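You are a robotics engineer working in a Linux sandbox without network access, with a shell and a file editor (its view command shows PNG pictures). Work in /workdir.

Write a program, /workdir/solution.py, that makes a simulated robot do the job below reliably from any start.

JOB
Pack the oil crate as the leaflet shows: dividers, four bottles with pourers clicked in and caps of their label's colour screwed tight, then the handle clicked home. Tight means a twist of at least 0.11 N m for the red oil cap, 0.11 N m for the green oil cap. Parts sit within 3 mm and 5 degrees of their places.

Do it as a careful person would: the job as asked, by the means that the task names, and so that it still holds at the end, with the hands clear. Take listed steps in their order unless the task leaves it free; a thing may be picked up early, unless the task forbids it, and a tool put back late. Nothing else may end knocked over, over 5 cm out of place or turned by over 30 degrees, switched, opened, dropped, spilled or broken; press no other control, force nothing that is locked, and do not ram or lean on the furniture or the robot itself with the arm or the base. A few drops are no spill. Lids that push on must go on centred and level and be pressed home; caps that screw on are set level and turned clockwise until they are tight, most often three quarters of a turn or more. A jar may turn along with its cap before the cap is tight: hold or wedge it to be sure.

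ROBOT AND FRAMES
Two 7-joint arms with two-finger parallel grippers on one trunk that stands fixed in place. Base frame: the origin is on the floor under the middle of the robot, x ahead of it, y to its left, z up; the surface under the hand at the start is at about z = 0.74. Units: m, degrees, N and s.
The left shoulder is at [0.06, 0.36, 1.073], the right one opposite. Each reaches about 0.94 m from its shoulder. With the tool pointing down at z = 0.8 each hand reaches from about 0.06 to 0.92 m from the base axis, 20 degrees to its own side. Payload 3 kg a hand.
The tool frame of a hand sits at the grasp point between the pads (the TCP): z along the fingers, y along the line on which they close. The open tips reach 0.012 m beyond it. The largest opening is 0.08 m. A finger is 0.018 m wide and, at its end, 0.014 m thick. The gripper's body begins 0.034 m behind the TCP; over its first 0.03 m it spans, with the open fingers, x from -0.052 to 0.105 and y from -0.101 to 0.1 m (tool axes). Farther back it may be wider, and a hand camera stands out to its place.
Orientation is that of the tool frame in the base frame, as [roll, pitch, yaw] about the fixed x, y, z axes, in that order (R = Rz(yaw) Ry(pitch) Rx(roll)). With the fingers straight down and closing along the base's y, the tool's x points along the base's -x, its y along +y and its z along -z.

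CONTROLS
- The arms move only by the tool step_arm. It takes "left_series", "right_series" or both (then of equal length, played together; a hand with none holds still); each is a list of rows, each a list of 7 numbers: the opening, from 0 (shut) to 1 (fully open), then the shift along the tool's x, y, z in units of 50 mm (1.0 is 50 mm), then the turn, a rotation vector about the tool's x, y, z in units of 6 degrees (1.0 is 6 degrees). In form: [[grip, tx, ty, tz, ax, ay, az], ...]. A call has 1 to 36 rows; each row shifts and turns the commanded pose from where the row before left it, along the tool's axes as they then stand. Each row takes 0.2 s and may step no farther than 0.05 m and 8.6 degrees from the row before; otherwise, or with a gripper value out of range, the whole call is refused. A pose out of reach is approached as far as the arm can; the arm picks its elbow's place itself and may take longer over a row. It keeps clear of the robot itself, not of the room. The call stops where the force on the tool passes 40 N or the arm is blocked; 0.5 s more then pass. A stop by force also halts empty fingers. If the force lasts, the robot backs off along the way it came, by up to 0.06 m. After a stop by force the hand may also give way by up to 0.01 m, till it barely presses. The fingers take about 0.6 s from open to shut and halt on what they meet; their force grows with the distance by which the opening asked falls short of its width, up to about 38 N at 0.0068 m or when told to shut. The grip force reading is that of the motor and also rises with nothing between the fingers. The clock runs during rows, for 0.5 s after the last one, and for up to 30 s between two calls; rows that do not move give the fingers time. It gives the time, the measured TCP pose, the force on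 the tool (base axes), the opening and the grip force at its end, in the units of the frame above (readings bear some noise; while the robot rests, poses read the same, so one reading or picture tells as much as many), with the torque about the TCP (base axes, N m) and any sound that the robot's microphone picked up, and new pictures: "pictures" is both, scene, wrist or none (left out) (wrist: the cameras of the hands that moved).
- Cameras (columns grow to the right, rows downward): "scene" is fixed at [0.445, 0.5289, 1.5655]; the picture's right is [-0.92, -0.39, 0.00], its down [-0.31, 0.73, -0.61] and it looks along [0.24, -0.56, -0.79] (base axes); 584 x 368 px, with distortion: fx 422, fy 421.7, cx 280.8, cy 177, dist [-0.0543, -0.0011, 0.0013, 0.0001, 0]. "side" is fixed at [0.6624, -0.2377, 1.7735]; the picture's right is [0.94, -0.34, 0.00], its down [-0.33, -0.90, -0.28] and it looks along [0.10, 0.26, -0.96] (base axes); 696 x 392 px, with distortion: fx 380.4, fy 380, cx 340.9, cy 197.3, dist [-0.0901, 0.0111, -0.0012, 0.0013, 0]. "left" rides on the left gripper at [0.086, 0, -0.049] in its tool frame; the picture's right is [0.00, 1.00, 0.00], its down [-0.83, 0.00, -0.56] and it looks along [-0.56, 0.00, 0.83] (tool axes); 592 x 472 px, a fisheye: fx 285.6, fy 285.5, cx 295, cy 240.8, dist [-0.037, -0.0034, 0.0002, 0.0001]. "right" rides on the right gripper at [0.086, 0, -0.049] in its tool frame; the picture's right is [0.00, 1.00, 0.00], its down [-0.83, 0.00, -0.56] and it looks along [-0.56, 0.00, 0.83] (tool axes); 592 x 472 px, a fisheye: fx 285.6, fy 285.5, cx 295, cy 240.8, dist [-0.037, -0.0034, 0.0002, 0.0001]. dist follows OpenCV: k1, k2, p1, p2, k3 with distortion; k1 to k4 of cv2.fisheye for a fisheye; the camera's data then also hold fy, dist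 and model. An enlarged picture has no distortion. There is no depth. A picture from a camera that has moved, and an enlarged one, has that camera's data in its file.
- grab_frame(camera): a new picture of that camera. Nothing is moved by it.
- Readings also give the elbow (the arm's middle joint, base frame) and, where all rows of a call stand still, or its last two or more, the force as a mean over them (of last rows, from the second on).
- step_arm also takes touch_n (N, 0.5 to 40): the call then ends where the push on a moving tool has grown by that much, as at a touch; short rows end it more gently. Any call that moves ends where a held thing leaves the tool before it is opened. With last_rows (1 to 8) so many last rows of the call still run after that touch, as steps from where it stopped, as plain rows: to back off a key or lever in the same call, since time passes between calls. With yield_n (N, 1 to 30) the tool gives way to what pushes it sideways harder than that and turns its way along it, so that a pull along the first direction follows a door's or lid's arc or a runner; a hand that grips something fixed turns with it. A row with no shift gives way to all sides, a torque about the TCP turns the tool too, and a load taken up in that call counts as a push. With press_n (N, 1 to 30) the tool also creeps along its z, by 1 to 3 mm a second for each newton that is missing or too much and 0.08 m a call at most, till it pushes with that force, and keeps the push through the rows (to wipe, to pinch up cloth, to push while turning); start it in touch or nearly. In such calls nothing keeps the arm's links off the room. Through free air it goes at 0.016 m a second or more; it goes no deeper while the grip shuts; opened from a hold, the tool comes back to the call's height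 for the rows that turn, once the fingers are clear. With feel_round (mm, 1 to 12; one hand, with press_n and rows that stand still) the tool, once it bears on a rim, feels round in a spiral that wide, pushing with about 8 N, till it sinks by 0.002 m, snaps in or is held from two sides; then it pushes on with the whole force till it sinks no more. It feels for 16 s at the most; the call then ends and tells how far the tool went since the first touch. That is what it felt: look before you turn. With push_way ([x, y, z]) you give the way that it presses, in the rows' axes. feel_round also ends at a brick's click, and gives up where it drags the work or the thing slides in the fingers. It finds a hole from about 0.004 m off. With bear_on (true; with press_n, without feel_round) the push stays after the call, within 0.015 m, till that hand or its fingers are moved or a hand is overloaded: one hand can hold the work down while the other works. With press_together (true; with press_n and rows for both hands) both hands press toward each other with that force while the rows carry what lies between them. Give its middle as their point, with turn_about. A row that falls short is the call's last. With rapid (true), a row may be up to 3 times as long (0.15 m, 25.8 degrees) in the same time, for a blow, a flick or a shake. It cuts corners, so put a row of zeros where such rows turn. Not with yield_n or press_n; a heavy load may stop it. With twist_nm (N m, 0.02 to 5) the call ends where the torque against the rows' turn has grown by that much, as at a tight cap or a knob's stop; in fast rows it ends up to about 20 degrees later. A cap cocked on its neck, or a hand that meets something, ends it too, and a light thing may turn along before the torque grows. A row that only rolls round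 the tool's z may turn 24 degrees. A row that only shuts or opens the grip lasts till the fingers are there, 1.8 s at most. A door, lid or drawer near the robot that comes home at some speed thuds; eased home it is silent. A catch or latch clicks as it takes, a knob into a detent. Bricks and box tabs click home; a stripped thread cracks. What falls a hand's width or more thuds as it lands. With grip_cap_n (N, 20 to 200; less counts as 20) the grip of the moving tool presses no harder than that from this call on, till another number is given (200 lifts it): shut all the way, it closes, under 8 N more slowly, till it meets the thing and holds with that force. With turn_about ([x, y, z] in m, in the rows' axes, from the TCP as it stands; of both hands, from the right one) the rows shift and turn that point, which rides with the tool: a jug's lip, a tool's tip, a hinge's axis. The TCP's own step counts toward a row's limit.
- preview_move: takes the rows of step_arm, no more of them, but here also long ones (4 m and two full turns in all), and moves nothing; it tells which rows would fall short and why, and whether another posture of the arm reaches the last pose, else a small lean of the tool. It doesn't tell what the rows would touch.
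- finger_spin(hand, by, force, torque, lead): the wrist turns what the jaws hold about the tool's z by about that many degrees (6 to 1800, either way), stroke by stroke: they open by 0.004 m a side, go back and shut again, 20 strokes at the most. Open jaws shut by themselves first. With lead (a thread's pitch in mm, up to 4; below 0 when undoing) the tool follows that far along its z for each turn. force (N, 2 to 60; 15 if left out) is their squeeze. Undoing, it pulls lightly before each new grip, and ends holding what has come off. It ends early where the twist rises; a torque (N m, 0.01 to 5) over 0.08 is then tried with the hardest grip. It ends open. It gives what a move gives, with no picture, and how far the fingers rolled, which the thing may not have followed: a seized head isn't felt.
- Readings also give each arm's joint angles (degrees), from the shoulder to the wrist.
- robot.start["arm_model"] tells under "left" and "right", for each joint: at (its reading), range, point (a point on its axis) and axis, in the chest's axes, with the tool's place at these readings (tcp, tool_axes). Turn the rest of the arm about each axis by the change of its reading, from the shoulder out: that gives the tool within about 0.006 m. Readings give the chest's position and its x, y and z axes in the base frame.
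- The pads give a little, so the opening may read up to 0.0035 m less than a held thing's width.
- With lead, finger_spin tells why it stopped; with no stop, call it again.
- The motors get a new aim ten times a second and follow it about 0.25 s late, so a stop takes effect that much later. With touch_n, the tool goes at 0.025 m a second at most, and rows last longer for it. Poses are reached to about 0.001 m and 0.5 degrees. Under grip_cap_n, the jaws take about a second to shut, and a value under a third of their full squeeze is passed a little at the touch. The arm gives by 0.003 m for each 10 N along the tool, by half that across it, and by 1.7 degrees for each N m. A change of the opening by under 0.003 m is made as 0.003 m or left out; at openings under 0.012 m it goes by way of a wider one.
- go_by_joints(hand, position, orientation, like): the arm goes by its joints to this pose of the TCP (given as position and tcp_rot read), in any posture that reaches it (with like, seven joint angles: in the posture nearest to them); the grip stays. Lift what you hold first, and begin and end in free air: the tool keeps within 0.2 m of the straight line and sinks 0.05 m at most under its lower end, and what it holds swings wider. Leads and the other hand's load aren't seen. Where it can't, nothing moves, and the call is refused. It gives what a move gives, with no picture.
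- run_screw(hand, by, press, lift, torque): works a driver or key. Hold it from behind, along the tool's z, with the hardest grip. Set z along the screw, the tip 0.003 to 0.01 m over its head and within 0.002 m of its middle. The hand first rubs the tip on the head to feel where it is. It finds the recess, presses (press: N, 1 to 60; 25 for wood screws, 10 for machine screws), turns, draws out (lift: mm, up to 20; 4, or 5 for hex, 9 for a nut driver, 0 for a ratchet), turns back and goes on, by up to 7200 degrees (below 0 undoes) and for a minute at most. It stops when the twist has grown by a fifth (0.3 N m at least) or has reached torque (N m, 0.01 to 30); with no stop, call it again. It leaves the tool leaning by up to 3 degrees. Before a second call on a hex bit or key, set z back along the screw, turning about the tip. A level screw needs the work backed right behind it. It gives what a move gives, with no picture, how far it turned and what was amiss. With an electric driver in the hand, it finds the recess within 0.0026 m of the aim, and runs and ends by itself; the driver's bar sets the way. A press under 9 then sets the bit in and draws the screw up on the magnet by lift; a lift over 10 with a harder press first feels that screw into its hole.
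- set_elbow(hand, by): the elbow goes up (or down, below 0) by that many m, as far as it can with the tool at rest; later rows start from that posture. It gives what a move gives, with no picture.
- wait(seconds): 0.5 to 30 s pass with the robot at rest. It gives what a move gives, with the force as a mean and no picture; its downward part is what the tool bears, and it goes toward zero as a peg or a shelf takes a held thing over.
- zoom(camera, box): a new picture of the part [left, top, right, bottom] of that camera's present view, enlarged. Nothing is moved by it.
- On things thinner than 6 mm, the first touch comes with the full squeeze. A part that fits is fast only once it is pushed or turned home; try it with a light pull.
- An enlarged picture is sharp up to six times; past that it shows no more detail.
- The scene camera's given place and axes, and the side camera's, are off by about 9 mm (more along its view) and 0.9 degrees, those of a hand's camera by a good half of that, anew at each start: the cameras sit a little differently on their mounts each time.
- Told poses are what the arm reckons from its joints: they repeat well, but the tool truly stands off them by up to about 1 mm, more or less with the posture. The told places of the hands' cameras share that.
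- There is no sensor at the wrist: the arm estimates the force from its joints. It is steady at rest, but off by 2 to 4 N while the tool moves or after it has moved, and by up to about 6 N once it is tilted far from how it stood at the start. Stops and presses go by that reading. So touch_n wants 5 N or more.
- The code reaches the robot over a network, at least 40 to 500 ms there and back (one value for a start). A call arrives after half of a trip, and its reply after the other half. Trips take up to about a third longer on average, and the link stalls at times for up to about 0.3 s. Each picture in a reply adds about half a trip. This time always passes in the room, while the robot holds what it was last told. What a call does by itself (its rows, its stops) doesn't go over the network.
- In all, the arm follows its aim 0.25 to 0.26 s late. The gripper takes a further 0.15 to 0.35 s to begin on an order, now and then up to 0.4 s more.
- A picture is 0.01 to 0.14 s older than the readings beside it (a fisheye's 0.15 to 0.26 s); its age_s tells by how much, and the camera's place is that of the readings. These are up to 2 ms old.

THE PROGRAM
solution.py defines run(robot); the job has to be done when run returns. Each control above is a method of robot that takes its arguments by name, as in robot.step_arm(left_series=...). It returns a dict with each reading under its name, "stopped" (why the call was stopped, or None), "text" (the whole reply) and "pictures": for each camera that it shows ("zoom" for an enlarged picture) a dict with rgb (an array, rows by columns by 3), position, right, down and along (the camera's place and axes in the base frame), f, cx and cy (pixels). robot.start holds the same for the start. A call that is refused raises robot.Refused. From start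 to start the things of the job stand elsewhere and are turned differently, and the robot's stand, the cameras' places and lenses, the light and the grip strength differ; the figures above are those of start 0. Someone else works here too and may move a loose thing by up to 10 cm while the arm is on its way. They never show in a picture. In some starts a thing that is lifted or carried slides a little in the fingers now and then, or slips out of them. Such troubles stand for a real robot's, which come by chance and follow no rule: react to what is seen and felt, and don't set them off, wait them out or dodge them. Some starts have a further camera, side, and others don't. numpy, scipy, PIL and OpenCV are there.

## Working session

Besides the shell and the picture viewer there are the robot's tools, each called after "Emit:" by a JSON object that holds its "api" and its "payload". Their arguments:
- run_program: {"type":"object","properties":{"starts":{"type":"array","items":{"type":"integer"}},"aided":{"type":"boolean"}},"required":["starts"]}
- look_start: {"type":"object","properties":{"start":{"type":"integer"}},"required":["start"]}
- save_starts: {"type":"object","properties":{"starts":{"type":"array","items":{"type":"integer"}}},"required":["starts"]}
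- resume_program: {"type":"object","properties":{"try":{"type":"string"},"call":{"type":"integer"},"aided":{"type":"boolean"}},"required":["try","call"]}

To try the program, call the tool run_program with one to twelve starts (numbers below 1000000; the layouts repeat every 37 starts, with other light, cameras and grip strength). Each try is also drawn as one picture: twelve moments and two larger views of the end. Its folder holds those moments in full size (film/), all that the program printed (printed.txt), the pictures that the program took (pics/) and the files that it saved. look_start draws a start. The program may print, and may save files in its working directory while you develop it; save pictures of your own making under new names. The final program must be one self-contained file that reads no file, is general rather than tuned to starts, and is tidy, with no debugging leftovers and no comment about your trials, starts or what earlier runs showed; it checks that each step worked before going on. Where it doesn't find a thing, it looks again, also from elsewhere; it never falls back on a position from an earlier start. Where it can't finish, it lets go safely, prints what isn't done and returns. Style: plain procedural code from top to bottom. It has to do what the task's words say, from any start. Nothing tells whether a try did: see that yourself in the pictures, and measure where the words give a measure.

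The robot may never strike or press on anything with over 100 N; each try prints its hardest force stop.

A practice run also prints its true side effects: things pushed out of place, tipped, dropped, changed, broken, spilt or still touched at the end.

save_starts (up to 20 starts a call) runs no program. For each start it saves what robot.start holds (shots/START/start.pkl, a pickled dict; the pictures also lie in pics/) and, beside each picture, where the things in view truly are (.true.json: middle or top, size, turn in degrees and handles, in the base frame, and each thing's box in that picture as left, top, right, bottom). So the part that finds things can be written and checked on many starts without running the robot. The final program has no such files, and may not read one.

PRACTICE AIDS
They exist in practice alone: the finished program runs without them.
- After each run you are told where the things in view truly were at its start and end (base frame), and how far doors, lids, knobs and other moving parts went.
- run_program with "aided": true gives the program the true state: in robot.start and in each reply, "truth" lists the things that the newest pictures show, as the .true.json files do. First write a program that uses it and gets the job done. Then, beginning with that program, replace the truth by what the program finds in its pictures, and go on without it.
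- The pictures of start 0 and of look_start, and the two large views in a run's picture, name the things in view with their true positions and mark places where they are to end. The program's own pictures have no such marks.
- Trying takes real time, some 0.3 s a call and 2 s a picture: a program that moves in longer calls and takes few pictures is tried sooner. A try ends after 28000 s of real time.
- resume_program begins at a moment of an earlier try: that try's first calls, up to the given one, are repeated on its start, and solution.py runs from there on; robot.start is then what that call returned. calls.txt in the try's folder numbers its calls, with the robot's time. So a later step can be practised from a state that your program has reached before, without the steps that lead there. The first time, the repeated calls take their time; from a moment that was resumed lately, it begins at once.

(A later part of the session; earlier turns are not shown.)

```bash
cd /workdir && cat dev/hook.py && cat build.py && cat tools/sm.py && ls runs/042_start54 && wc -l runs/042_start54/log.txt
```

```text
# ======== dev hook ========
import pickle,copy,time,traceback,base64
np.set_printoptions(linewidth=220,suppress=True,precision=2)
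DEV=SimpleNamespace(n=0,truth={},fits=[],stop=globals().get('STOP_STAGE',9),last=None,t0=time.process_time(),aided=False,events=[],qs=[])
KINDS={'oil gift crate':'crate','slotted divider':'divider','sesame oil bottle':'red bottle','perilla oil bottle':'green bottle','oil pourer':'pourer','red oil cap':'red cap','green oil cap':'green cap','crate handle':'handle'}
def log(*a):
    with open('log.txt','a') as f: print('%d %.0fs'%(DEV.n,world.reading.get('clock',0)),*a,file=f)
def extra(r): return [l[:110] for l in r['text'].split('\n') if not l.startswith(('clock','left_','right_','chest','left joints','right joints','left ','right ','stops so far'))]
def nearest_truth(kind,p):
    c=[t for t in (DEV.last or []) if KINDS.get(t['name'])==kind]
    return min(c,key=lambda t:np.linalg.norm(t['centre']-p)) if c else None
def err(thing):
    t=nearest_truth(thing.kind,middle_of(thing))
    if not t: return ''
    return 'err %s yaw %.1f tilt %.1f/%s'%(((middle_of(thing)-t['centre'])*1e3).round(1),0 if is_round(thing) else wrap(yaw_of(thing.pose)-t['yaw'],180),tilt_of(thing.pose),t['tilt'])
class Spy:
    def __init__(s,r): s.r=r;s.start=r.start;s.Refused=r.Refused
    def __getattr__(s,name):
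        def f(**k):
            r=getattr(s.r,name)(**k);DEV.n+=1
            if r.get('pictures'):
                for c,p in r['pictures'].items(): p['ref']=(int(p['rgb'][::7,::7].astype(int).sum()),c)
                if 'truth' in r and name!='zoom': DEV.last=r['truth']
            DEV.text=r.get('text','')
            if name!='preview_move':
                h='left' if 'left_series' in k or k.get('hand')=='left' else 'right'
                e=extra(r);o={a:b for a,b in k.items() if 'series' not in a and a not in('pictures','camera','box')}
                if (e or o) and h+'_position' in r: world.reading['clock']=r['clock'];log('   ',h[0],name if name!='step_arm' else '',o,r[h+'_position'],r[h+'_tcp_rot'],'F',r[h+'_wrist_force'],'w',r[h+'_gripper_width'],*(['T',r[h+'_torque']] if 'twist_nm' in k or name=='finger_spin' else []),[x.replace('the force on the tool changed by as much as was asked','TOUCH').split('; the commanded')[0] for x in e])
            return r
        return f
_make_view=make_view
def make_view(hand,picture,place,width):
    v=_make_view(hand,picture,place,width);v.ref=(picture.get('ref'),hand,list(place),width);return v
def snapshot(): return copy.deepcopy({k:(v if k!='things' else v) for k,v in vars(world).items() if k not in('robot','reading')})
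def plain(o,memo):
    if id(o) in memo: return memo[id(o)]
    if isinstance(o,(Thing,SimpleNamespace)):
        n=memo[id(o)]=SimpleNamespace();n.__dict__.update({k:plain(v,memo) for k,v in vars(o).items()});n.is_thing=isinstance(o,Thing);return n
    if isinstance(o,list): return [plain(x,memo) for x in o]
    if isinstance(o,dict): return {k:plain(v,memo) for k,v in o.items()}
    return o.copy() if isinstance(o,(np.ndarray,set)) else o
def unplain(o,memo):
    if id(o) in memo: return memo[id(o)]
    if isinstance(o,SimpleNamespace):
        n=memo[id(o)]=Thing(None,None) if o.is_thing else SimpleNamespace();n.__dict__.update({k:unplain(v,memo) for k,v in vars(o).items() if k!='is_thing'});return n
    if isinstance(o,list): return [unplain(x,memo) for x in o]
    if isinstance(o,dict): return {k:unplain(v,memo) for k,v in o.items()}
    return o
def state(light=False): return plain({k:v for k,v in vars(world).items() if k not in(('robot','reading','room','fixtures') if light else ('robot','reading'))},{})
_fit_pose=fit_pose
def fit_pose(thing,views,ranges,spreads,pivot=None):
    r=_fit_pose(thing,views,ranges,spreads,pivot);DEV.q=r[1:];DEV.qs.append(r[1:])
    if thing in world.things and len(views)<=2 and len(DEV.qs)<3:
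        with open('fits.pkl','ab') as f: pickle.dump(dict(n=DEV.n,world=state(True),i=world.things.index(thing),views=[v.ref for v in views],args=(ranges,spreads,pivot),result=r,truth=DEV.last),f)
    return r
_locate=locate
def locate(thing,views,*a,**k):
    p=thing.pose.copy();DEV.q=(0,0);DEV.qs=[];ok=_locate(thing,views,*a,**k)
    if len(views)<=2 or not ok: log('  locate',thing.kind,ok,'q %.2f n %d'%max(DEV.qs),'moved',((thing.pose[:3,3]-p[:3,3])*1e3).round(1),err(thing))
    return ok
_measure_grip=measure_grip
def measure_grip(thing,views,*a):
    g=thing.grip.copy();DEV.qs=[];ok=_measure_grip(thing,views,*a);c=thing.grip@inverse(g)
    log('  grip',thing.kind,ok,'q %.2f n %d'%DEV.qs[0],*(['wide %.2f'%max(DEV.qs[1:])[0]] if DEV.qs[1:] else []),'change',(c[:3,3]*1e3).round(1),turn_of(c).round(1),err(thing));return ok
_take=take
def take(plan):
    y,l=angles_of(plan.hand,plan.pick);y2,l2=angles_of(plan.hand,plan.put)
    log('TAKE',plan.hand,plan.thing.kind,plan.pick[:3,3].round(3).tolist(),'yaw %.0f lean %.0f'%(y,np.linalg.norm(l)),'->',getattr(plan,'seat',None) and 'seat' or 'table',plan.put[:3,3].round(3).tolist(),'yaw %.0f lean %.0f cost %.1f'%(y2,np.linalg.norm(l2),plan.cost))
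    _take(plan);log('  width',width_of(plan.hand))
_ease=ease_in
def ease_in(hand,goal,entry,within):
    DEV.w=[];ok=_ease(hand,goal,entry,within);log('  EASE',held_by(hand).kind,ok,'h %.1f'%(height_over(hand,goal)*1e3),'wiggles',DEV.w);return ok
_home=is_home
def is_home(hand,seat):
    ok=_home(hand,seat);c=nearest_truth('crate',middle_of(world.crate));log('  HOME',seat.kind,ok,((middle_of(seat.part)-apply(seat_pose(seat),SHAPES[seat.kind].middle))*1e3).round(1),c and (c['centre'][:2],c['yaw']));return ok
_wiggle=wiggle
def wiggle(hand):
    z=tool_of(hand)[2,3];_wiggle(hand);DEV.w.append('%.4f>%.1f'%(z,(z-tool_of(hand)[2,3])*1e3))
_inspect=inspect
def inspect(thing,*a):
    DEV.qs=[];_inspect(thing,*a);t=world.things[-1];log('INSPECT',t.kind,middle_of(t).round(3).tolist(),'q %.2f'%max(DEV.qs)[0],err(t))
_can=can_reach
def can_reach(hand,*g):
    r=_can(hand,*g)
    if not r: log('  cannot reach',DEV.text[:200])
    return r
_stock=take_stock
def take_stock(views):
    m=_stock(views);log('STOCK missing',m,[(t.kind,middle_of(t).round(3).tolist(),round(tilt_of(t.pose))) for t in world.things if not t.seat and (5<tilt_of(t.pose)<175 or abs(cloud_of(t)[:,2].min()-level_at(middle_of(t)))>.002)]);return m
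_Tinit=Trouble.__init__
def _ti(s,m): _Tinit(s,m);log('TROUBLE',m)
Trouble.__init__=_ti
class Stop(BaseException): pass
_work_on=work_on
def work_on(seats):
    pickle.dump(state(),open('state%04d.pkl'%DEV.n,'wb'));log('STATE stage',seats[0].stage,'cpu %.0f'%(time.process_time()-DEV.t0))
    if seats[0].stage>=DEV.stop: raise Stop()
    _work_on(seats)
_begin=begin
def begin(robot):
    _begin(robot)
    if globals().get('RESUME'):
        DEV.n=RESUME[0];vars(world).update(unplain(pickle.loads(base64.b64decode(RESUME[1])),{}))
        world.failed_picks=getattr(world,'failed_picks',[])
        for x in world.seats: x.done=getattr(x,'done',bool(x.part))
        real=look_over_table;g=globals()
        def once(): g['look_over_table']=real
        if not globals().get('RELOOK'): g['look_over_table']=once
def verdict(robot):
    T={}
    for c in ('scene','side','left','right'):
        try: r=robot.grab_frame(camera=c)
        except Exception: continue
        for t in r.get('truth',[]): T[t['name'],tuple(t['centre'])]=t
    T=list(T.values());C=[t for t in T if t['name']=='oil gift crate']
    if not C: return
    back=inverse(upright(*C[0]['centre'][:2],.74,C[0]['yaw']));out=[]
    Z={'divider':36,'bottle':72,'pourer':138.5,'cap':139,'handle':116}
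    for t in T:
        k=KINDS.get(t['name'],t['name']);f=k.split()[-1]
        if f not in Z: continue
        p=apply(back,t['centre'])*1e3;e=np.r_[abs(p[:2])-(27.25 if f in('bottle','pourer','cap') else 0),p[2]-Z[f]]
        y=0 if f in('cap','pourer') else wrap(t['yaw']-C[0]['yaw'],90 if f=='divider' else 180)
        if abs(e).max()>2.4 or abs(y)>3.5 or 2.5<t['tilt']<177.5: out.append('%s %s y%.0f t%s'%(k,e.round(0),y,t['tilt']) if abs(e).max()<25 else k+' OUT')
    log('VERDICT',len(T),out);print('VERDICT',len(T),out if len(out)<5 else len(out))
_run=run
def run(robot):
    robot=Spy(robot);DEV.last=robot.start.get('truth')
    try: _run(robot)
    except Stop: pass
    except Exception: log(traceback.format_exc());print(traceback.format_exc()[-600:])
    if 'truth' in robot.start: verdict(robot)
_call=call
DEV.seen={}
def call(control,**k):
    r=_call(control,**k)
    if 'truth' in r and r.get('pictures') and control!='zoom':
        for t in world.things:
            x=nearest_truth(t.kind,middle_of(t))
            if x and not t.seat and 0.012<np.linalg.norm(x['centre']-middle_of(t))<.13 and DEV.seen.get(id(t))!=tuple(x['centre']) and (t.holder or not any(np.linalg.norm(x['centre']-middle_of(o))<.008 for o in world.things)):
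                DEV.seen[id(t)]=tuple(x['centre']);log('TRUTH',t.kind,t.holder,'off by',((x['centre']-middle_of(t))*1e3).round(),'tilt',x['tilt'])
    return r
_pass_on=pass_on
def pass_on(plan):
    log('PASS',plan.thing.kind,'by',plan.passing.hand,'w %.1f'%(width_of(plan.passing.hand)*1e3));_pass_on(plan)
_plan_slide=plan_slide
def plan_slide(thing):
    p=_plan_slide(thing);log('SLIDE',thing.kind,p and ((p.way*1e3).round(),round(float(p.cost),1),[b.kind for b in p.blockers]));return p
"""build.py [dev] [stop=N] [resume=TRY:CALL] [relook] [extra files...]: concatenates src/*.py (and dev files) into solution.py"""
import glob,sys,base64
text=''.join(open(f).read() for f in sorted(glob.glob('/workdir/src/[a-z]_*.py')))
for a in sys.argv[1:]:
    if a.startswith('stop='): text+='\nSTOP_STAGE=%s\n'%a[5:]
    if a=='relook': text+='\nRELOOK=True\n'
    if a.startswith('resume='):
        t,n=a[7:].split(':');text+='\nRESUME=(%d,%r)\n'%(int(n),base64.b64encode(open('/workdir/runs/%s/state%04d.pkl'%(t,int(n)),'rb').read()))
if 'dev' in sys.argv: text+='\n\n'+open('/workdir/dev/hook.py').read()
for f in sys.argv[1:]:
    if f.endswith('.py'): text+='\n\n'+open(f).read()
open('/workdir/solution.py','w').write(text)
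compile(text,'solution.py','exec');print(len(text.split('\n')),'lines')
"""sm.py RUN: one-glance summary of the tries of a run"""
import sys,glob,re
for d in sorted(glob.glob('/workdir/runs/%s_*'%sys.argv[1])):
    try: L=open(d+'/log.txt').read().split('\n')
    except OSError: continue
    out=[]
    for l in L:
        m=re.match(r'(\d+) (\d+)s\s+(.*)',l)
        if not m:
            if 'Error' in l: out.append(l[:150])
            continue
        n,t,x=m.groups()
        if x.startswith('VERDICT'): out.append(re.sub(r"'[a-z ]* OUT',? ?",'',x)[:150]+' out%d'%x.count('OUT'))
        elif x.startswith(('TROUBLE','cannot','TRUTH','FORCED','SLIDE','PASS')): out.append(n+' '+x[:110])
        elif x.startswith('EASE') and ('False' in x or not x.endswith('[]')): out.append(n+' '+x[:70])
        elif x.startswith('HOME') and 'False' in x: out.append(n+' '+x[:60])
        elif x.startswith('STOCK') and not x.startswith('STOCK missing [] []'): out.append(n+' '+x[:130])
        elif x.startswith('INSPECT'): out.append(n+' '+x[:100])
        elif x.startswith('grip'):
            c=re.search(r'change \[(.*?)\] \[(.*?)\]',x);a,b=[[abs(float(v)) for v in g.split()] for g in c.groups()]
            if max(a)>3.5 or max(b)>3: out.append(n+' '+x[:120])
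        elif 'heard' in x and 'snap' not in x: out.append(n+' '+x[x.index('heard')-1:][:60])
    print(d.split('/')[-1],t+'s:',' | '.join(re.sub(r'\s+',' ',o) for o in out)[:int(sys.argv[2]) if sys.argv[2:] else 900])
calls.txt
film
film.png
fits.pkl
log.txt
pics
printed.txt
solution.py
state0007.pkl
state0022.pkl
state0035.pkl
state0049.pkl
state0063.pkl
state0081.pkl
state0089.pkl
state0101.pkl
state0120.pkl
state0177.pkl
state0197.pkl
state0225.pkl
state0245.pkl
state0263.pkl
state0281.pkl
state0304.pkl
state0328.pkl
state0353.pkl
state0367.pkl
state0391.pkl
state0425.pkl
state0450.pkl
state0474.pkl
state0505.pkl
state0559.pkl
356 runs/042_start54/log.txt
```

```bash
cd /workdir && cut -c1-220 runs/042_start54/log.txt | head -120
```

```text
7 19s STOCK missing [] []
7 19s STATE stage 0 cpu 33
9 54s TAKE left green bottle [0.742, 0.034, 0.866] yaw -53 lean 0 -> table [0.742, 0.274, 0.861] yaw -55 lean 0 cost 0.0
10 60s   locate green bottle True q 0.69 n 157 moved [-0.1  1.4  0.1] err [-0.7  0.4  0.1] yaw 0.1 tilt 0.0/0
13 64s     l  {'touch_n': 8} [0.7422, 0.0351, 0.8659] [-180.0, 0.2, 126.1] F [1.2, -1.5, 0.2] w 0.0422 []
14 66s   width 0.0255
17 71s   grip green bottle True q 0.61 n 292 change [-0.6  0.   0.1] [0.6 0.2 0.9] err [-0.5 -0.2 -0.3] yaw -0.7 tilt 0.7/0
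19 74s     l  {'touch_n': 6} [0.7426, 0.274, 0.8611] [179.7, 0.1, 125.7] F [0.8, -0.9, -1.5] w 0.0255 ['stopped in row 5 (left hand): TOUCH']
22 78s   locate green bottle True q 0.78 n 157 moved [-0.3  0.2  0.1] err [-0.9  0.1  0.1] yaw 1.0 tilt 0.0/0
22 78s STATE stage 0 cpu 34
23 78s TAKE left red bottle [0.745, 0.146, 0.866] yaw -68 lean 0 -> table [0.635, 0.276, 0.861] yaw -60 lean 0 cost 0.0
24 80s   locate red bottle True q 0.77 n 153 moved [0.6 1.  0.1] err [-0.   0.6  0.2] yaw 3.6 tilt 0.0/0
26 83s     l  {'touch_n': 8} [0.7461, 0.1459, 0.866] [179.7, -0.1, 114.5] F [1.0, -0.6, -0.2] w 0.0415 []
27 85s   width 0.0262
30 89s   grip red bottle True q 0.65 n 290 change [-0.7  0.   0.3] [0.3 0.4 2.5] err [0.7 0.3 0.2] yaw 1.6 tilt 0.4/0
32 92s     l  {'touch_n': 6} [0.6354, 0.2748, 0.8614] [179.6, 0.4, 122.9] F [0.7, -0.6, -2.4] w 0.0262 ['stopped in row 5 (left hand): TOUCH']
35 95s   locate red bottle True q 0.75 n 142 moved [-0.1 -1.3  0.1] err [0.3 0.3 0.1] yaw 1.9 tilt 0.0/0
35 95s STATE stage 0 cpu 35
36 95s TAKE left pourer [0.559, 0.221, 0.766] yaw -0 lean 0 -> table [0.549, 0.281, 0.766] yaw -40 lean 0 cost 1.0
38 99s   locate pourer True q 0.80 n 109 moved [ 2.2  0.2 -0.1] err [ 0.7 -0.4  0.5] yaw 0.0 tilt 0.0/0
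40 102s     l  {'touch_n': 8} [0.5608, 0.2223, 0.7665] [179.8, 0.2, 179.8] F [1.3, -0.6, -1.0] w 0.0272 []
41 104s   width 0.0116
44 108s   grip pourer True q 0.80 n 168 change [-0.7  0.2  0.4] [ 0.3  1.5 -0. ] err [ 0.9 -0.7 -0.6] yaw 0.0 tilt 1.6/1
46 111s     l  {'touch_n': 6} [0.5487, 0.2821, 0.7664] [179.7, 1.5, 139.8] F [2.0, 0.3, 1.6] w 0.0116 ['stopped in row 4 (left hand): TOUCH']
49 114s   locate pourer True q 0.85 n 110 moved [-0.7  0.5 -0.1] err [ 0.8 -0.1  0.5] yaw 0.0 tilt 0.0/0
49 114s STATE stage 0 cpu 36
49 114s TAKE left divider [0.794, 0.084, 0.792] yaw -90 lean 0 -> table [0.764, 0.084, 0.792] yaw -90 lean 0 cost 1.0
50 118s   locate divider True q 0.91 n 148 moved [-0.4  1.6 -0.1] err [-1.1  0.6 -0.1] yaw -0.0 tilt 0.2/0
52 121s     l  {'touch_n': 8} [0.7944, 0.0859, 0.7922] [-179.8, 0.0, 90.1] F [1.3, -2.0, -0.5] w 0.0238 []
53 122s   width 0.0048
63 150s STOCK missing [] []
63 150s STATE stage 0 cpu 43
65 162s TAKE right pourer [0.624, -0.206, 0.768] yaw 45 lean 14 -> table [0.544, -0.236, 0.768] yaw 45 lean 14 cost 9.1
66 168s TRUTH crate None off by [79.  1.  0.] tilt 0
67 168s   locate pourer True q 0.71 n 114 moved [1.1 0.1 0.1] err [1.3 0.1 0.6] yaw 0.0 tilt 0.0/0
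72 174s     r  {'touch_n': 8} [0.6249, -0.2062, 0.7689] [-179.8, 13.6, -134.7] F [-0.4, 0.4, 1.4] w 0.0272 []
73 175s   width 0.0116
76 178s   grip pourer True q 0.58 n 188 wide 0.57 change [ 0.3 -0.1 -0.9] [-0.5  0.2  0. ] err [ 0.4 -0.5  0.4] yaw 0.0 tilt 0.6/0
78 184s     r  {'touch_n': 6} [0.5445, -0.2357, 0.7689] [-179.6, 14.1, -135.1] F [-1.5, 0.6, 2.1] w 0.0116 ['stopped in row 4 (right hand): TOUCH']
81 187s   locate pourer True q 0.79 n 112 moved [0.8 0.4 0. ] err [1.  0.5 0.5] yaw 0.0 tilt 0.0/0
81 187s STATE stage 0 cpu 47
81 187s TAKE right crate [0.688, -0.125, 0.798] yaw 77 lean 0 -> table [0.558, -0.085, 0.798] yaw 77 lean 0 cost 0.0
82 190s   locate crate False q 0.18 n 376 moved [0. 0. 0.] err [-79.4  -1.    0. ] yaw -2.2 tilt 0.0/0
82 190s TROUBLE the crate isn't where it was
89 212s   locate crate False q 0.23 n 1539 moved [0. 0. 0.] err [-79.4  -1.    0. ] yaw -2.2 tilt 0.0/0
89 212s STOCK missing [] []
89 212s STATE stage 0 cpu 57
89 212s TAKE right crate [0.766, -0.126, 0.798] yaw 79 lean 0 -> table [0.556, -0.086, 0.798] yaw 79 lean 0 cost 0.0
91 232s   locate crate True q 0.76 n 303 moved [ 0.1 -0.4  0.3] err [0.4 0.3 0.3] yaw 0.5 tilt 0.0/0
94 236s     r  {'touch_n': 8} [0.7663, -0.1263, 0.798] [179.9, -0.1, -100.7] F [-1.9, 2.5, -1.1] w 0.0252 []
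95 237s   width 0.0088
98 243s     r  {'touch_n': 6} [0.5555, -0.085, 0.7979] [-179.8, -0.1, -100.7] F [-1.7, 0.7, -0.7] w 0.0088 ['stopped in row 6 (right hand): TOUCH']
101 246s   locate crate True q 0.82 n 309 moved [-0.   0.5  0.3] err [0.3 0.2 0.3] yaw 0.3 tilt 0.0/0
101 246s STATE stage 0 cpu 58
101 246s TAKE left divider [0.764, 0.083, 0.792] yaw -90 lean 0 -> seat [0.605, -0.122, 0.795] yaw -101 lean 0 cost 0.9
103 256s   locate divider True q 0.79 n 142 moved [ 0.4 -4.8 -0. ] err [ 0.2 -5.4 -0. ] yaw -0.9 tilt 0.4/0
105 258s     l  {'touch_n': 8} [0.7654, 0.0785, 0.7918] [-179.7, -0.2, 89.0] F [2.1, -0.5, 1.0] w 0.0231 []
106 260s   width 0.0048
108 264s   locate crate True q 0.85 n 382 moved [-1.3 -3.2  3.8] err [-1.  -3.   4.1] yaw 0.1 tilt 0.0/0
109 265s   locate crate True q 0.85 n 358 moved [-0.1  0.3 -0. ] err [-1.2 -2.6  4.1] yaw 0.1 tilt 0.0/0
111 268s     l  {'touch_n': 8} [0.6037, -0.1248, 0.8612] [179.7, 0.0, 79.2] F [1.4, -0.2, 1.0] w 0.0048 []
114 271s     l  {'touch_n': 6} [0.6043, -0.1244, 0.8508] [-179.9, -0.4, 79.0] F [0.7, 0.6, 1.1] w 0.0048 ['stopped in row 3 (left hand): TOUCH']
116 275s     l  {'touch_n': 6} [0.6041, -0.1248, 0.7945] [-180.0, -0.4, 79.0] F [1.2, 0.6, 2.1] w 0.0048 ['stopped in row 15 (left hand): TOUCH']
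116 275s   EASE divider True h -4.0 wiggles []
120 282s   locate crate True q 0.83 n 342 moved [-0.3  1.2  0. ] err [-0.4 -3.4  4.1] yaw -0.0 tilt 0.0/0
120 282s   locate divider True q 0.63 n 234 moved [-0.7 -0.7 -1.5] err [-1.1 -4.1  2.6] yaw -0.2 tilt 0.0/0
120 282s   HOME divider True [-0.7 -0.7  0. ] ([0.604, -0.12], -101.0)
120 282s STATE stage 1 cpu 59
120 282s TAKE left divider [0.81, 0.112, 0.792] yaw -90 lean 1 -> seat [0.576, -0.118, 0.799] yaw -11 lean 0 cost 2.5
121 286s   locate divider True q 0.83 n 131 moved [ 0.5 -6.8  0. ] err [ 0.7 -7.2  0.1] yaw -0.8 tilt 179.8/180
123 289s     l  {'touch_n': 8} [0.811, 0.1049, 0.7918] [-179.9, 0.0, 89.2] F [0.5, 0.0, 1.1] w 0.0224 []
124 290s   width 0.0044
126 294s   locate crate True q 0.86 n 333 moved [-0.4 -0.7 -0.8] err [-0.8 -4.1  3.3] yaw -0.0 tilt 0.0/0
127 296s   locate crate True q 0.88 n 326 moved [-0.4 -0.2  0.5] err [-1.2 -4.3  3.8] yaw 0.0 tilt 0.0/0
129 299s     l  {'touch_n': 8} [0.5748, -0.1186, 0.8604] [179.7, 0.1, 168.9] F [1.1, -0.4, 0.5] w 0.0044 []
132 302s     l  {'touch_n': 6} [0.5756, -0.1191, 0.852] [179.7, 0.1, 168.9] F [2.0, 0.0, 0.1] w 0.0044 ['stopped in row 2 (left hand): TOUCH']
134 308s   EASE divider False h 53.0 wiggles ['0.8518>0.4']
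136 310s   locate crate True q 0.85 n 324 moved [ 0.2 -0.3 -0.2] err [-2.  -4.6  3.6] yaw 0.1 tilt 0.0/0
138 313s     l  {'touch_n': 8} [0.5744, -0.1187, 0.8592] [-179.9, -0.1, 169.1] F [2.5, 0.8, 0.3] w 0.0044 []
141 316s     l  {'touch_n': 6} [0.5745, -0.1188, 0.8516] [-179.9, -0.4, 169.0] F [2.8, 0.9, 0.5] w 0.0044 ['stopped in row 2 (left hand): TOUCH']
143 322s   EASE divider False h 53.2 wiggles ['0.8518>0.3']
145 325s   locate crate True q 0.87 n 312 moved [ 0.5 -0.5 -0.3] err [-1.5 -4.1  3.4] yaw 0.0 tilt 0.0/0
147 327s     l  {'touch_n': 8} [0.5776, -0.1198, 0.86] [-179.8, -0.2, 169.0] F [1.3, -1.0, 0.6] w 0.0044 []
150 330s     l  {'touch_n': 6} [0.5773, -0.1203, 0.8515] [-179.8, -0.3, 169.0] F [2.0, -0.6, 0.3] w 0.0044 ['stopped in row 2 (left hand): TOUCH']
152 336s   EASE divider False h 53.4 wiggles ['0.8516>0.2']
154 339s   locate crate True q 0.86 n 312 moved [ 0.6 -0.1 -0.2] err [-1.9 -4.2  3.2] yaw 0.1 tilt 0.0/0
157 342s     l  {'touch_n': 8} [0.5764, -0.1198, 0.8598] [-179.8, -0.3, 169.0] F [2.1, -0.4, -0.3] w 0.0044 []
160 346s     l  {'touch_n': 6} [0.5765, -0.1204, 0.8512] [180.0, -0.3, 169.0] F [1.5, 0.0, 0.5] w 0.0044 ['stopped in row 2 (left hand): TOUCH']
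162 352s   EASE divider False h 53.3 wiggles ['0.8514>0.2']
163 353s TROUBLE the divider won't go in
165 358s     l  {'touch_n': 8} [0.811, 0.1051, 0.8073] [179.9, 0.0, 89.5] F [1.2, -1.0, 1.2] w 0.0044 []
168 362s     l  {'touch_n': 6} [0.8111, 0.1046, 0.793] [-179.9, 0.3, 89.2] F [2.5, -0.4, 1.5] w 0.0044 ['stopped in row 3 (left hand): TOUCH']
168 362s   EASE divider True h 1.3 wiggles []
177 387s STOCK missing [] [('crate', [0.604, -0.124, 0.778], 0)]
177 387s STATE stage 1 cpu 67
177 387s TAKE left divider [0.81, 0.106, 0.792] yaw -91 lean 0 -> seat [0.577, -0.119, 0.8] yaw -11 lean 0 cost 2.8
180 404s   locate divider True q 0.77 n 131 moved [-0.8 -0.7  0. ] err [-0.8 -7.5  0. ] yaw -0.5 tilt 179.8/180
182 407s     l  {'touch_n': 8} [0.8095, 0.1053, 0.792] [179.6, 0.1, 89.2] F [2.2, -0.8, 0.9] w 0.0235 []
183 408s   width 0.0044
185 413s   locate crate True q 0.86 n 335 moved [-0.7 -0.8 -1.3] err [-2.2 -4.1  3.3] yaw 0.0 tilt 0.0/0
186 414s   locate crate True q 0.83 n 337 moved [ 0.2 -0.  -0.1] err [-1.9 -4.2  3.2] yaw 0.2 tilt 0.0/0
189 418s     l  {'touch_n': 8} [0.5767, -0.1199, 0.8604] [180.0, 0.0, 169.1] F [1.8, 0.0, 0.3] w 0.0044 []
193 429s     l  {'touch_n': 6} [0.5769, -0.1205, 0.7944] [-179.8, 0.3, 169.3] F [0.3, -0.3, 1.8] w 0.0044 ['stopped in row 15 (left hand): TOUCH']
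193 429s   EASE divider True h -4.0 wiggles ['0.8525>2.5']
197 436s   locate crate True q 0.85 n 303 moved [-2.8 -0.   0.4] err [-1.8 -5.2  3.6] yaw -0.6 tilt 0.0/0
197 436s   locate divider True q 0.71 n 156 moved [-0.9  0.2 -1.2] err [-2.7 -4.9  2.4] yaw 89.4 tilt 180.0/0
197 436s   HOME divider True [-0.9  0.2  0. ] ([0.603, -0.12], -100.0)
197 436s STATE stage 2 cpu 68
197 436s TAKE left red bottle [0.635, 0.271, 0.861] yaw -45 lean 0 -> seat [0.579, -0.093, 0.873] yaw -86 lean 0 cost 0.0
198 440s   locate red bottle True q 0.65 n 179 moved [ 2.6 -1.6  0.3] err [ 2.8 -5.1  0.3] yaw 1.7 tilt 0.0/0
202 444s     l  {'touch_n': 8} [0.6379, 0.269, 0.8616] [179.9, -0.1, 135.5] F [1.0, -0.1, 0.4] w 0.0425 []
203 446s   width 0.0258
205 451s   locate crate True q 0.83 n 266 moved [-0.7  0.   0.1] err [-2.5 -5.1  3.7] yaw -1.2 tilt 0.0/0
206 452s   locate crate True q 0.80 n 279 moved [ 0.4  1.1 -0.4] err [-2.1 -4.1  3.3] yaw -0.7 tilt 0.0/0
207 452s   grip red bottle True q 0.64 n 314 change [ 1.4  0.1 -2.6] [-0.4 -0.5 -1.8] err [-0.7 -4.1  3.2] yaw 3.8 tilt 0.7/0
211 456s     l  {'touch_n': 8} [0.5799, -0.0935, 0.9324] [-179.6, -0.6, 92.5] F [2.5, -0.9, -2.1] w 0.0258 []
213 463s   EASE red bottle False h 57.9 wiggles ['0.9282>0.1']
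215 465s   locate crate True q 0.77 n 292 moved [0.  0.1 0.2] err [-2.1 -4.   3.5] yaw -0.6 tilt 0.0/0
216 465s   grip red bottle True q 0.69 n 346 change [ 0.9 -0.1 -0.5] [0.7 0.2 2. ] err [-0.6 -3.2  4.1] yaw 1.3 tilt 0.6/1
218 468s     l  {'touch_n': 8} [0.5796, -0.0931, 0.932] [179.8, -0.4, 94.5] F [1.6, -0.6, -3.1] w 0.0258 []
```

```bash
cd /workdir && cut -c1-200 runs/042_start54/log.txt | sed -n '120,356p' | grep -v "touch_n" | cut -c1-160 | head -150; ls runs/042_start54/pics | head -80 | tr '\n' ' '; cat runs/042_start54/printed.txt
```

```text
221 473s   EASE red bottle True h 1.0 wiggles []
225 477s   locate crate True q 0.78 n 329 moved [-0.8  1.   0.1] err [-1.9 -4.   3.7] yaw -0.1 tilt 0.0/0
225 477s   locate red bottle True q 0.68 n 306 moved [1.2 0.1 0.8] err [-1.2 -3.   4.5] yaw 1.9 tilt 0.0/0
225 477s   HOME red bottle True [1.2 0.1 0. ] ([0.602, -0.119], -101.0)
225 477s STATE stage 2 cpu 70
225 477s TAKE left green bottle [0.743, 0.269, 0.861] yaw -39 lean 0 -> seat [0.622, -0.155, 0.873] yaw -101 lean 0 cost 0.1
226 481s   locate green bottle True q 0.55 n 146 moved [ 2.9 -1.4  0.2] err [ 2.9 -5.9  0.2] yaw 3.4 tilt 0.0/0
232 487s   width 0.0265
234 493s   locate crate True q 0.80 n 315 moved [-0.6  1.9 -0. ] err [-2.4 -2.1  3.7] yaw -0.4 tilt 0.0/0
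235 495s   locate crate True q 0.86 n 245 moved [ 0.3 -1.4  0.3] err [-2.1 -3.5  3.9] yaw -0.2 tilt 0.0/0
236 495s   grip green bottle True q 0.74 n 288 change [ 2.3 -0.  -3.7] [-0.1  0.2  1.1] err [-1.6 -3.1  4.7] yaw 0.8 tilt 0.2/0
241 504s   EASE green bottle True h 1.2 wiggles []
245 507s   locate crate True q 0.89 n 275 moved [ 0.2 -0.2  0.2] err [-1.9 -3.7  4.1] yaw -0.2 tilt 0.0/0
245 507s   locate green bottle True q 0.66 n 256 moved [-0.6  0.3  0.3] err [-1.1 -3.4  4.4] yaw 1.3 tilt 0.0/0
245 507s   HOME green bottle True [-0.6  0.3  0. ] ([0.602, -0.119], -101.0)
245 507s STATE stage 2 cpu 72
245 507s TAKE right red bottle [0.72, -0.476, 0.866] yaw 44 lean 0 -> seat [0.568, -0.144, 0.873] yaw 34 lean 0 cost 0.4
247 517s   locate red bottle True q 0.69 n 175 moved [0.2 0.6 0.4] err [ 0.1 -0.2  0.4] yaw 0.4 tilt 0.0/0
250 521s   width 0.0258
252 526s   locate crate True q 0.82 n 261 moved [ 1.3  2.3 -1.2] err [-0.6 -1.4  2.9] yaw -0.4 tilt 0.0/0
253 528s   locate crate True q 0.79 n 266 moved [ 0.7  0.7 -1.8] err [ 0.1 -0.7  1.1] yaw 0.1 tilt 0.0/0
254 528s   grip red bottle True q 0.58 n 350 change [ 0.2  0.1 -0.6] [-0.2  0.4 -0.2] err [0.2 0.2 0.8] yaw 0.8 tilt 0.4/0
259 536s   EASE red bottle True h -0.2 wiggles []
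263 540s   locate crate True q 0.84 n 289 moved [ 0.2  0.3 -0.9] err [ 0.3 -0.4  0.2] yaw 0.1 tilt 0.0/0
263 540s   locate red bottle True q 0.74 n 268 moved [ 1.  -0.3  0.6] err [ 0.4 -0.4  0.8] yaw -0.8 tilt 0.0/0
263 540s   HOME red bottle True [ 1.  -0.3  0. ] ([0.602, -0.119], -101.0)
263 540s STATE stage 2 cpu 74
263 540s TAKE right green bottle [0.752, -0.401, 0.866] yaw 15 lean 0 -> seat [0.634, -0.098, 0.869] yaw 19 lean 0 cost 1.2
264 544s   locate green bottle True q 0.69 n 181 moved [0.2 0.1 0.4] err [ 0.3 -0.6  0.4] yaw -0.2 tilt 0.0/0
267 548s   width 0.0262
269 553s   locate crate True q 0.81 n 214 moved [-0.4 -0.8 -0. ] err [-0.2 -1.2  0.1] yaw 0.0 tilt 0.0/0
270 555s   locate crate True q 0.84 n 155 moved [-0.   0.4  0.3] err [-0.2 -0.7  0.4] yaw 0.1 tilt 0.0/0
271 555s   grip green bottle True q 0.64 n 362 change [ 0.1 -0.1 -0.7] [-0.3  0.4  0. ] err [ 0.2 -0.2  1.3] yaw 0.1 tilt 0.5/0
277 564s   EASE green bottle True h 0.5 wiggles []
281 568s   locate crate True q 0.74 n 123 moved [ 0.3  0.4 -0.2] err [ 0.1 -0.4  0.2] yaw 0.2 tilt 0.0/0
281 568s   locate green bottle True q 0.56 n 238 moved [-0.2 -1.8  1. ] err [ 0.8 -0.5  1.2] yaw -0.8 tilt 0.0/0
281 568s   HOME green bottle True [-0.2 -1.8  0. ] ([0.602, -0.119], -101.0)
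281 568s STATE stage 3 cpu 76
281 568s TAKE right pourer [0.616, -0.445, 0.772] yaw -0 lean 0 -> seat [0.623, -0.151, 0.895] yaw 35 lean 0 cost 0.1
283 574s   locate pourer True q 0.79 n 109 moved [1.6 0.4 0.3] err [ 1.4 -0.3  0.8] yaw 0.0 tilt 0.0/0
289 581s   width 0.0116
291 585s   locate crate True q 0.80 n 220 moved [-0.5  0.  -0. ] err [-0.4 -0.4  0.2] yaw 0.2 tilt 0.0/0
292 587s   locate crate True q 0.78 n 215 moved [ 0.6 -0.1 -0.4] err [ 0.2 -0.5 -0.2] yaw 0.2 tilt 0.0/0
293 587s   grip pourer True q 0.75 n 168 change [ 0.4  0.  -0.5] [-0.3  1.3 -0. ] err [ 0.5 -0.1  1. ] yaw 0.0 tilt 1.1/0
293 587s   locate green bottle True q 0.60 n 261 moved [-0.3  0.9  0. ] err [ 0.5  0.6 -0.1] yaw -0.0 tilt 0.0/0
298 594s   EASE pourer True h 1.5 wiggles []
299 596s     r  {'press_n': 30} [0.6256, -0.1489, 0.8924] [-179.8, 2.1, -146.6] F [-4.0, -3.1, 28.6] w 0.0116 ['heard: snap']
304 602s   locate crate True q 0.76 n 221 moved [-0.2 -0.   0.2] err [-0.  -0.5  0. ] yaw 0.3 tilt 0.0/0
304 602s   locate pourer True q 0.81 n 202 moved [ 0.4 -0.2 -0.8] err [ 0.8  0.4 -0.2] yaw 0.0 tilt 0.0/0
304 602s   HOME pourer True [ 0.4 -0.2  0. ] ([0.602, -0.119], -101.0)
304 602s STATE stage 3 cpu 79
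304 602s TAKE right pourer [0.544, -0.236, 0.766] yaw 90 lean 0 -> seat [0.581, -0.088, 0.895] yaw 80 lean 0 cost 0.2
306 607s   locate pourer True q 0.69 n 109 moved [0.9 0.8 0.1] err [0.5 1.  0.6] yaw 0.0 tilt 0.0/0
312 614s   width 0.0116
314 617s   locate crate True q 0.67 n 165 moved [ 0.1 -0.7  0.4] err [ 0.1 -1.2  0.4] yaw 0.2 tilt 0.0/0
315 619s   locate crate True q 0.65 n 152 moved [0.2 0.9 0.3] err [ 0.3 -0.3  0.7] yaw 0.1 tilt 0.0/0
316 619s   grip pourer True q 0.75 n 168 change [ 0.2  0.1 -0.8] [-0.3  1.4 -0. ] err [0.1 0.7 0.5] yaw 0.0 tilt 1.3/1
316 619s   locate red bottle True q 0.66 n 214 moved [ 0.5 -0.1 -0. ] err [0.2 0.5 0.7] yaw 1.9 tilt 0.0/0
322 626s   EASE pourer True h 0.7 wiggles []
323 629s     r  {'press_n': 30} [0.5825, -0.0866, 0.8929] [-179.6, 2.1, -100.4] F [-5.1, -3.6, 29.6] w 0.0116 ['heard: snap']
328 634s   locate crate True q 0.66 n 161 moved [ 0.2 -0.2 -0.3] err [ 0.5 -0.5  0.4] yaw 0.2 tilt 0.0/0
328 634s   locate pourer True q 0.77 n 202 moved [ 0.9 -0.4 -0.4] err [ 0.3 -0.   0.5] yaw 0.0 tilt 0.0/0
328 634s   HOME pourer True [ 0.9 -0.4  0. ] ([0.602, -0.119], -101.0)
328 634s STATE stage 3 cpu 82
328 634s TAKE left pourer [0.547, 0.278, 0.766] yaw -70 lean 0 -> seat [0.634, -0.1, 0.895] yaw -72 lean 0 cost 0.0
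331 643s   locate pourer True q 0.82 n 110 moved [ 3.7 -1.1  0.2] err [ 3.6 -4.9  0.7] yaw 0.0 tilt 0.0/0
336 649s   width 0.0119
338 654s   locate crate True q 0.78 n 190 moved [-1.7 -3.4  1.8] err [-1.2 -3.8  2.2] yaw -0.3 tilt 0.0/0
339 656s   locate crate True q 0.81 n 210 moved [ 0.  -0.   0.9] err [-1.2 -3.9  3.1] yaw -0.3 tilt 0.0/0
340 656s   grip pourer True q 0.71 n 172 change [ 1.   0.1 -2.3] [0.9 1.7 0. ] err [-1.2 -3.6  4.5] yaw 0.0 tilt 2.1/1
340 656s   locate green bottle True q 0.62 n 301 moved [ 0.6 -1.9  0. ] err [-0.6 -4.4  3.2] yaw 1.1 tilt 0.0/0
347 664s   EASE pourer True h 1.6 wiggles []
348 666s     l  {'press_n': 30} [0.6348, -0.1055, 0.8955] [178.9, 1.9, 110.0] F [-6.0, 6.2, 29.6] w 0.0119 ['heard: snap']
353 671s   locate crate True q 0.80 n 209 moved [ 0.3 -0.2  0.1] err [-1.9 -4.1  3.2] yaw -0.3 tilt 0.0/0
353 671s   locate pourer True q 0.81 n 204 moved [-0.2  0.  -0.4] err [-0.5 -4.6  3.3] yaw 0.0 tilt 0.0/0
353 671s   HOME pourer True [-0.2  0.   0. ] ([0.603, -0.119], -101.0)
353 671s STATE stage 3 cpu 84
353 671s TAKE left pourer [0.567, 0.038, 0.772] yaw -60 lean 0 -> seat [0.57, -0.145, 0.898] yaw -57 lean 0 cost 0.7
355 675s   locate pourer True q 0.67 n 110 moved [ 3.3 -2.9  0. ] err [ 2.7 -6.9  0.6] yaw 0.0 tilt 0.0/0
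359 680s TROUBLE the fingers didn't close well on the pourer
367 703s STOCK missing [] []
367 703s STATE stage 3 cpu 88
367 703s TAKE right pourer [0.567, 0.039, 0.772] yaw 60 lean 0 -> seat [0.572, -0.141, 0.894] yaw 48 lean 0 cost 0.7
370 717s   locate pourer True q 0.79 n 109 moved [1.7 4.7 0.2] err [1.1 0.6 0.7] yaw 0.0 tilt 0.0/0
376 724s   width 0.0116
378 727s   locate crate True q 0.80 n 263 moved [ 0.4  0.2 -0.3] err [ 0.4 -0.4 -0.3] yaw -0.1 tilt 0.0/0
379 729s   locate crate True q 0.82 n 263 moved [-0.3 -0.1 -0.1] err [ 0.1 -0.5 -0.4] yaw 0.1 tilt 0.0/0
380 729s   grip pourer True q 0.70 n 168 change [ 0.5  0.1 -0.6] [-0.2  1.6 -0. ] err [ 0.5 -0.4  0.9] yaw 0.0 tilt 1.7/0
380 729s   locate red bottle True q 0.64 n 287 moved [1.3 0.1 0. ] err [ 0.4  0.  -0.3] yaw -1.0 tilt 0.0/0
385 735s   EASE pourer True h 1.6 wiggles []
386 738s     r  {'press_n': 30} [0.5742, -0.1394, 0.8924] [-179.8, 1.7, -132.2] F [-4.3, -4.7, 29.9] w 0.0116 ['heard: snap']
391 743s   locate crate True q 0.80 n 263 moved [-0.   0.2  0.3] err [ 0.  -0.2 -0.1] yaw 0.1 tilt 0.0/0
391 743s   locate pourer True q 0.75 n 200 moved [-0.3 -0.2  0.3] err [0.1 0.  0.7] yaw 0.0 tilt 0.0/0
391 743s   HOME pourer True [-0.3 -0.2  0. ] ([0.603, -0.119], -101.0)
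391 743s STATE stage 4 cpu 90
391 743s TAKE right green cap [0.63, 0.113, 0.772] yaw 60 lean 0 -> seat [0.635, -0.1, 0.891] yaw 36 lean 0 cost 0.1
393 748s   locate green cap True q 0.79 n 66 moved [1.6 4.9 0.4] err [0.6 0.5 0.4] yaw 0.0 tilt 0.0/0
398 754s   width 0.0313
400 758s   locate crate True q 0.68 n 143 moved [-0.3  0.   0.4] err [-0.2 -0.2  0.2] yaw -0.0 tilt 0.0/0
401 760s   locate crate True q 0.71 n 145 moved [ 0.1 -0.2  0.1] err [-0.1 -0.4  0.4] yaw -0.0 tilt 0.0/0
402 760s   grip green cap True q 0.78 n 120 change [ 0.3  0.2 -0.3] [-0.4  0.1 -0. ] err [0.6 0.8 0.8] yaw 0.0 tilt 0.4/0
402 760s   locate pourer True q 0.77 n 192 moved [-0.9  0.6 -0. ] err [ 0.5 -0.3  0.9] yaw 0.0 tilt 0.0/0
405 766s   EASE green cap True h 9.3 wiggles []
406 767s     r  {'press_n': 5} [0.6362, -0.0993, 0.9] [-179.8, 0.3, -172.7] F [0.3, 0.7, 3.6] w 0.0313 []
407 833s     r finger_spin {'hand': 'right', 'by': 930, 'torque': 0.28, 'lead': 3} [0.6341, -0.0991, 0.8926] [179.8, 0.4, 157.2] F [0.4, 2.1, 0.5] w 0.0486 T [-
411 847s     r  {'press_n': 20, 'twist_nm': 0.28} [0.6365, -0.0982, 0.8921] [180.0, 0.2, -136.2] F [-0.9, -1.8, 2.3] w 0.0306 T [0.33, 0.05, 0.1] ['stopped in r
413 851s     r  {'press_n': 20, 'twist_nm': 0.28} [0.6369, -0.0977, 0.8919] [-179.9, 0.3, -145.2] F [-3.3, -0.8, 17.1] w 0.0306 T [0.05, 0.32, -0.09] []
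418 862s     r  {'press_n': 20, 'twist_nm': 0.28} [0.6362, -0.0985, 0.8908] [-179.7, 0.1, -101.3] F [0.1, 0.9, 1.1] w 0.0306 T [-0.05, 0.26, 0.11] ['stopped in 
420 864s     r  {'press_n': 20, 'twist_nm': 0.28} [0.6367, -0.0981, 0.8909] [-179.7, 0.2, -101.5] F [-0.2, 0.6, 2.3] w 0.0306 T [-0.13, 0.25, -0.01] ['stopped i
425 868s   locate crate True q 0.78 n 156 moved [-0.  -0.   0.1] err [ 0.2 -0.5  0.5] yaw -0.3 tilt 0.0/0
425 868s   locate green cap True q 0.79 n 132 moved [ 0.   1.4 -0.1] err [0.3 1.4 0.5] yaw 0.0 tilt 0.0/0
425 868s   HOME green cap True [0.  1.4 0. ] ([0.605, -0.117], -102.0)
425 868s STATE stage 4 cpu 93
425 868s TAKE right green cap [0.657, -0.524, 0.772] yaw 90 lean 0 -> seat [0.626, -0.149, 0.892] yaw 122 lean 0 cost 0.5
427 874s   locate green cap True q 0.82 n 66 moved [0.5 1.2 0.4] err [0.1 0.6 0.4] yaw 0.0 tilt 0.0/0
430 879s   width 0.0306
432 884s   locate crate True q 0.82 n 262 moved [-0.   0.2  0.1] err [ 0.2 -0.3  0.6] yaw -0.3 tilt 0.0/0
433 886s   locate crate True q 0.81 n 261 moved [ 0.2 -0.1  0.1] err [ 0.4 -0.3  0.7] yaw -0.3 tilt 0.0/0
434 886s   grip green cap True q 0.76 n 108 change [ 0.  -0.  -0.2] [0.1 0.5 0. ] err [-0.2  0.5  0.1] yaw 0.0 tilt 0.5/0
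434 886s   locate pourer True q 0.66 n 194 moved [-0.6 -0.9 -0. ] err [ 0.3 -0.7  1.2] yaw 0.0 tilt 0.0/0
436 890s   EASE green cap True h 9.0 wiggles []
437 892s     r  {'press_n': 5} [0.6256, -0.1493, 0.9001] [179.7, 0.1, -86.6] F [-0.9, 0.0, 3.4] w 0.0306 []
438 949s     r finger_spin {'hand': 'right', 'by': 930, 'torque': 0.28, 'lead': 3} [0.6257, -0.1495, 0.8931] [-179.7, 0.2, 62.5] F [-0.5, 0.1, 1.5] w 0.0476 T [
442 953s TROUBLE the right arm doesn't reach its aim
450 972s STOCK missing [] []
450 972s STATE stage 4 cpu 98
450 972s TAKE right green cap [0.625, -0.15, 0.892] yaw 34 lean 0 -> seat [0.625, -0.15, 0.891] yaw 32 lean 0 cost 0.7
455 990s   locate green cap True q 0.80 n 66 moved [1.1 0.8 0.1] err [ 0.8  0.8 -0. ] yaw 0.0 tilt 0.4/0
461 996s   width 0.0303
462 998s     r  {'press_n': 5} [0.6257, -0.1495, 0.892] [-180.0, -0.1, -174.5] F [-0.9, -1.4, 4.8] w 0.0303 []
463 1013s     r finger_spin {'hand': 'right', 'by': 930, 'torque': 0.28, 'lead': 3} [0.625, -0.1496, 0.8914] [180.0, 0.0, 72.4] F [0.3, 0.4, 1.3] w 0.0476 T [0.
467 1023s     r  {'press_n': 20, 'twist_nm': 0.28} [0.6261, -0.1498, 0.8915] [-179.8, -0.1, -68.3] F [-0.2, 0.6, -0.1] w 0.0309 T [0.09, -0.02, 0.09] ['stopped 
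469 1026s     r  {'press_n': 20, 'twist_nm': 0.28} [0.6272, -0.1499, 0.8917] [-179.9, 0.0, -67.7] F [-0.9, 1.4, 1.6] w 0.0309 T [0.04, -0.02, -0.01] ['stopped i
474 1030s   locate crate True q 0.84 n 263 moved [-0.1 -0.1  0.2] err [-0.3  0.3  0.2] yaw -0.2 tilt 0.0/0
474 1030s   locate green cap True q 0.76 n 136 moved [0.8 1.4 0. ] err [-0.2  1.2  0.3] yaw 0.0 tilt 0.0/0
474 1030s   HOME green cap True [0.8 1.4 0. ] ([0.615, -0.113], -118.0)
474 1030s STATE stage 4 cpu 99
474 1030s TAKE right red cap [0.633, -0.334, 0.772] yaw 90 lean 0 -> seat [0.605, -0.077, 0.891] yaw 108 lean 0 cost 1.0
476 1035s   locate red cap True q 0.79 n 66 moved [0.4 0.4 0.2] err [0.4 0.7 0.2] yaw 0.0 tilt 0.0/0
479 1039s   width 0.0309
481 1044s   locate crate True q 0.63 n 138 moved [ 0.3 -0.4  0.3] err [ 0.1 -0.1  0.5] yaw -0.3 tilt 0.0/0
482 1046s   locate crate True q 0.67 n 138 moved [-0.3  0.3 -0.2] err [-0.2  0.3  0.3] yaw -0.2 tilt 0.0/0
483 1046s   grip red cap True q 0.79 n 108 change [-0.6  0.1 -0.2] [-0.1  0.2 -0. ] err [-0.6  1.6  0.1] yaw 0.0 tilt 0.4/0
483 1046s   locate pourer True q 0.77 n 198 moved [-0.2 -0.5  0. ] err [-0.   0.4  0.8] yaw 0.0 tilt 0.0/0
485 1050s   EASE red cap True h 9.0 wiggles []
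486 1051s     r  {'press_n': 5} [0.605, -0.076, 0.8995] [-179.8, 0.5, -100.3] F [-0.2, -1.1, 5.4] w 0.0309 []
487 1119s     r finger_spin {'hand': 'right', 'by': 930, 'torque': 0.28, 'lead': 3} [0.6066, -0.0755, 0.8992] [-179.9, 1.0, -131.4] F [-0.3, 2.0, 1.4] w 0.0483 
491 1133s     r  {'press_n': 20, 'twist_nm': 0.28} [0.6076, -0.0752, 0.8977] [179.3, 0.4, -130.4] F [-0.4, 0.9, 0.7] w 0.0303 T [0.04, -0.01, 0.11] ['stopped in
493 1136s     r  {'press_n': 20, 'twist_nm': 0.28} [0.6085, -0.0738, 0.8976] [179.3, 0.8, -139.2] F [-2.7, -0.6, 16.8] w 0.0303 T [0.28, 0.06, 0.16] []
498 1148s     r  {'press_n': 20, 'twist_nm': 0.28} [0.6079, -0.0757, 0.8957] [-179.8, 0.3, -106.9] F [1.0, 1.3, 0.2] w 0.0309 T [-0.01, -0.15, 0.03] ['stopped i
000_left.json 000_left.png 000_right.json 000_right.png 000_scene.json 000_scene.png 000_side.json 000_side.png 003_left.json 003_left.png 003_right.json 003_right.png 005_left.json 005_left.png 005_right.json 005_right.png 006_left.json 006_left.png 006_right.json 006_right.png 008_left.json 008_left.png 008_right.json 008_right.png 009_left.json 009_left.png 009_right.json 009_right.png 014_left.json 014_left.png 022_left.json 022_left.png 024_zoom.json 024_zoom.png 030_left.json 030_left.png 032_left.json 032_left.png 038_left.json 038_left.png 040_zoom.json 040_zoom.png 046_left.json 046_left.png 048_left.json 048_left.png 050_zoom.json 050_zoom.png 056_left.json 056_left.png 057_zoom.json 057_zoom.png 063_left.json 063_left.png 064_left.json 064_left.png 075_left.json 075_left.png 075_right.json 075_right.png 077_left.json 077_left.png 077_right.json 077_right.png 078_left.json 078_left.png 078_right.json 078_right.png 079_left.json 079_left.png 079_right.json 079_right.png 081_left.json 081_left.png 081_right.json 081_right.png 085_right.json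 085_right.png 086_zoom.json 086_zoom.png Trouble: the crate isn't where it was.
Trouble: the divider won't go in.
Trouble: the fingers didn't close well on the pourer.
Trouble: the right arm doesn't reach its aim.
The crate is packed.
VERDICT 16 []
```

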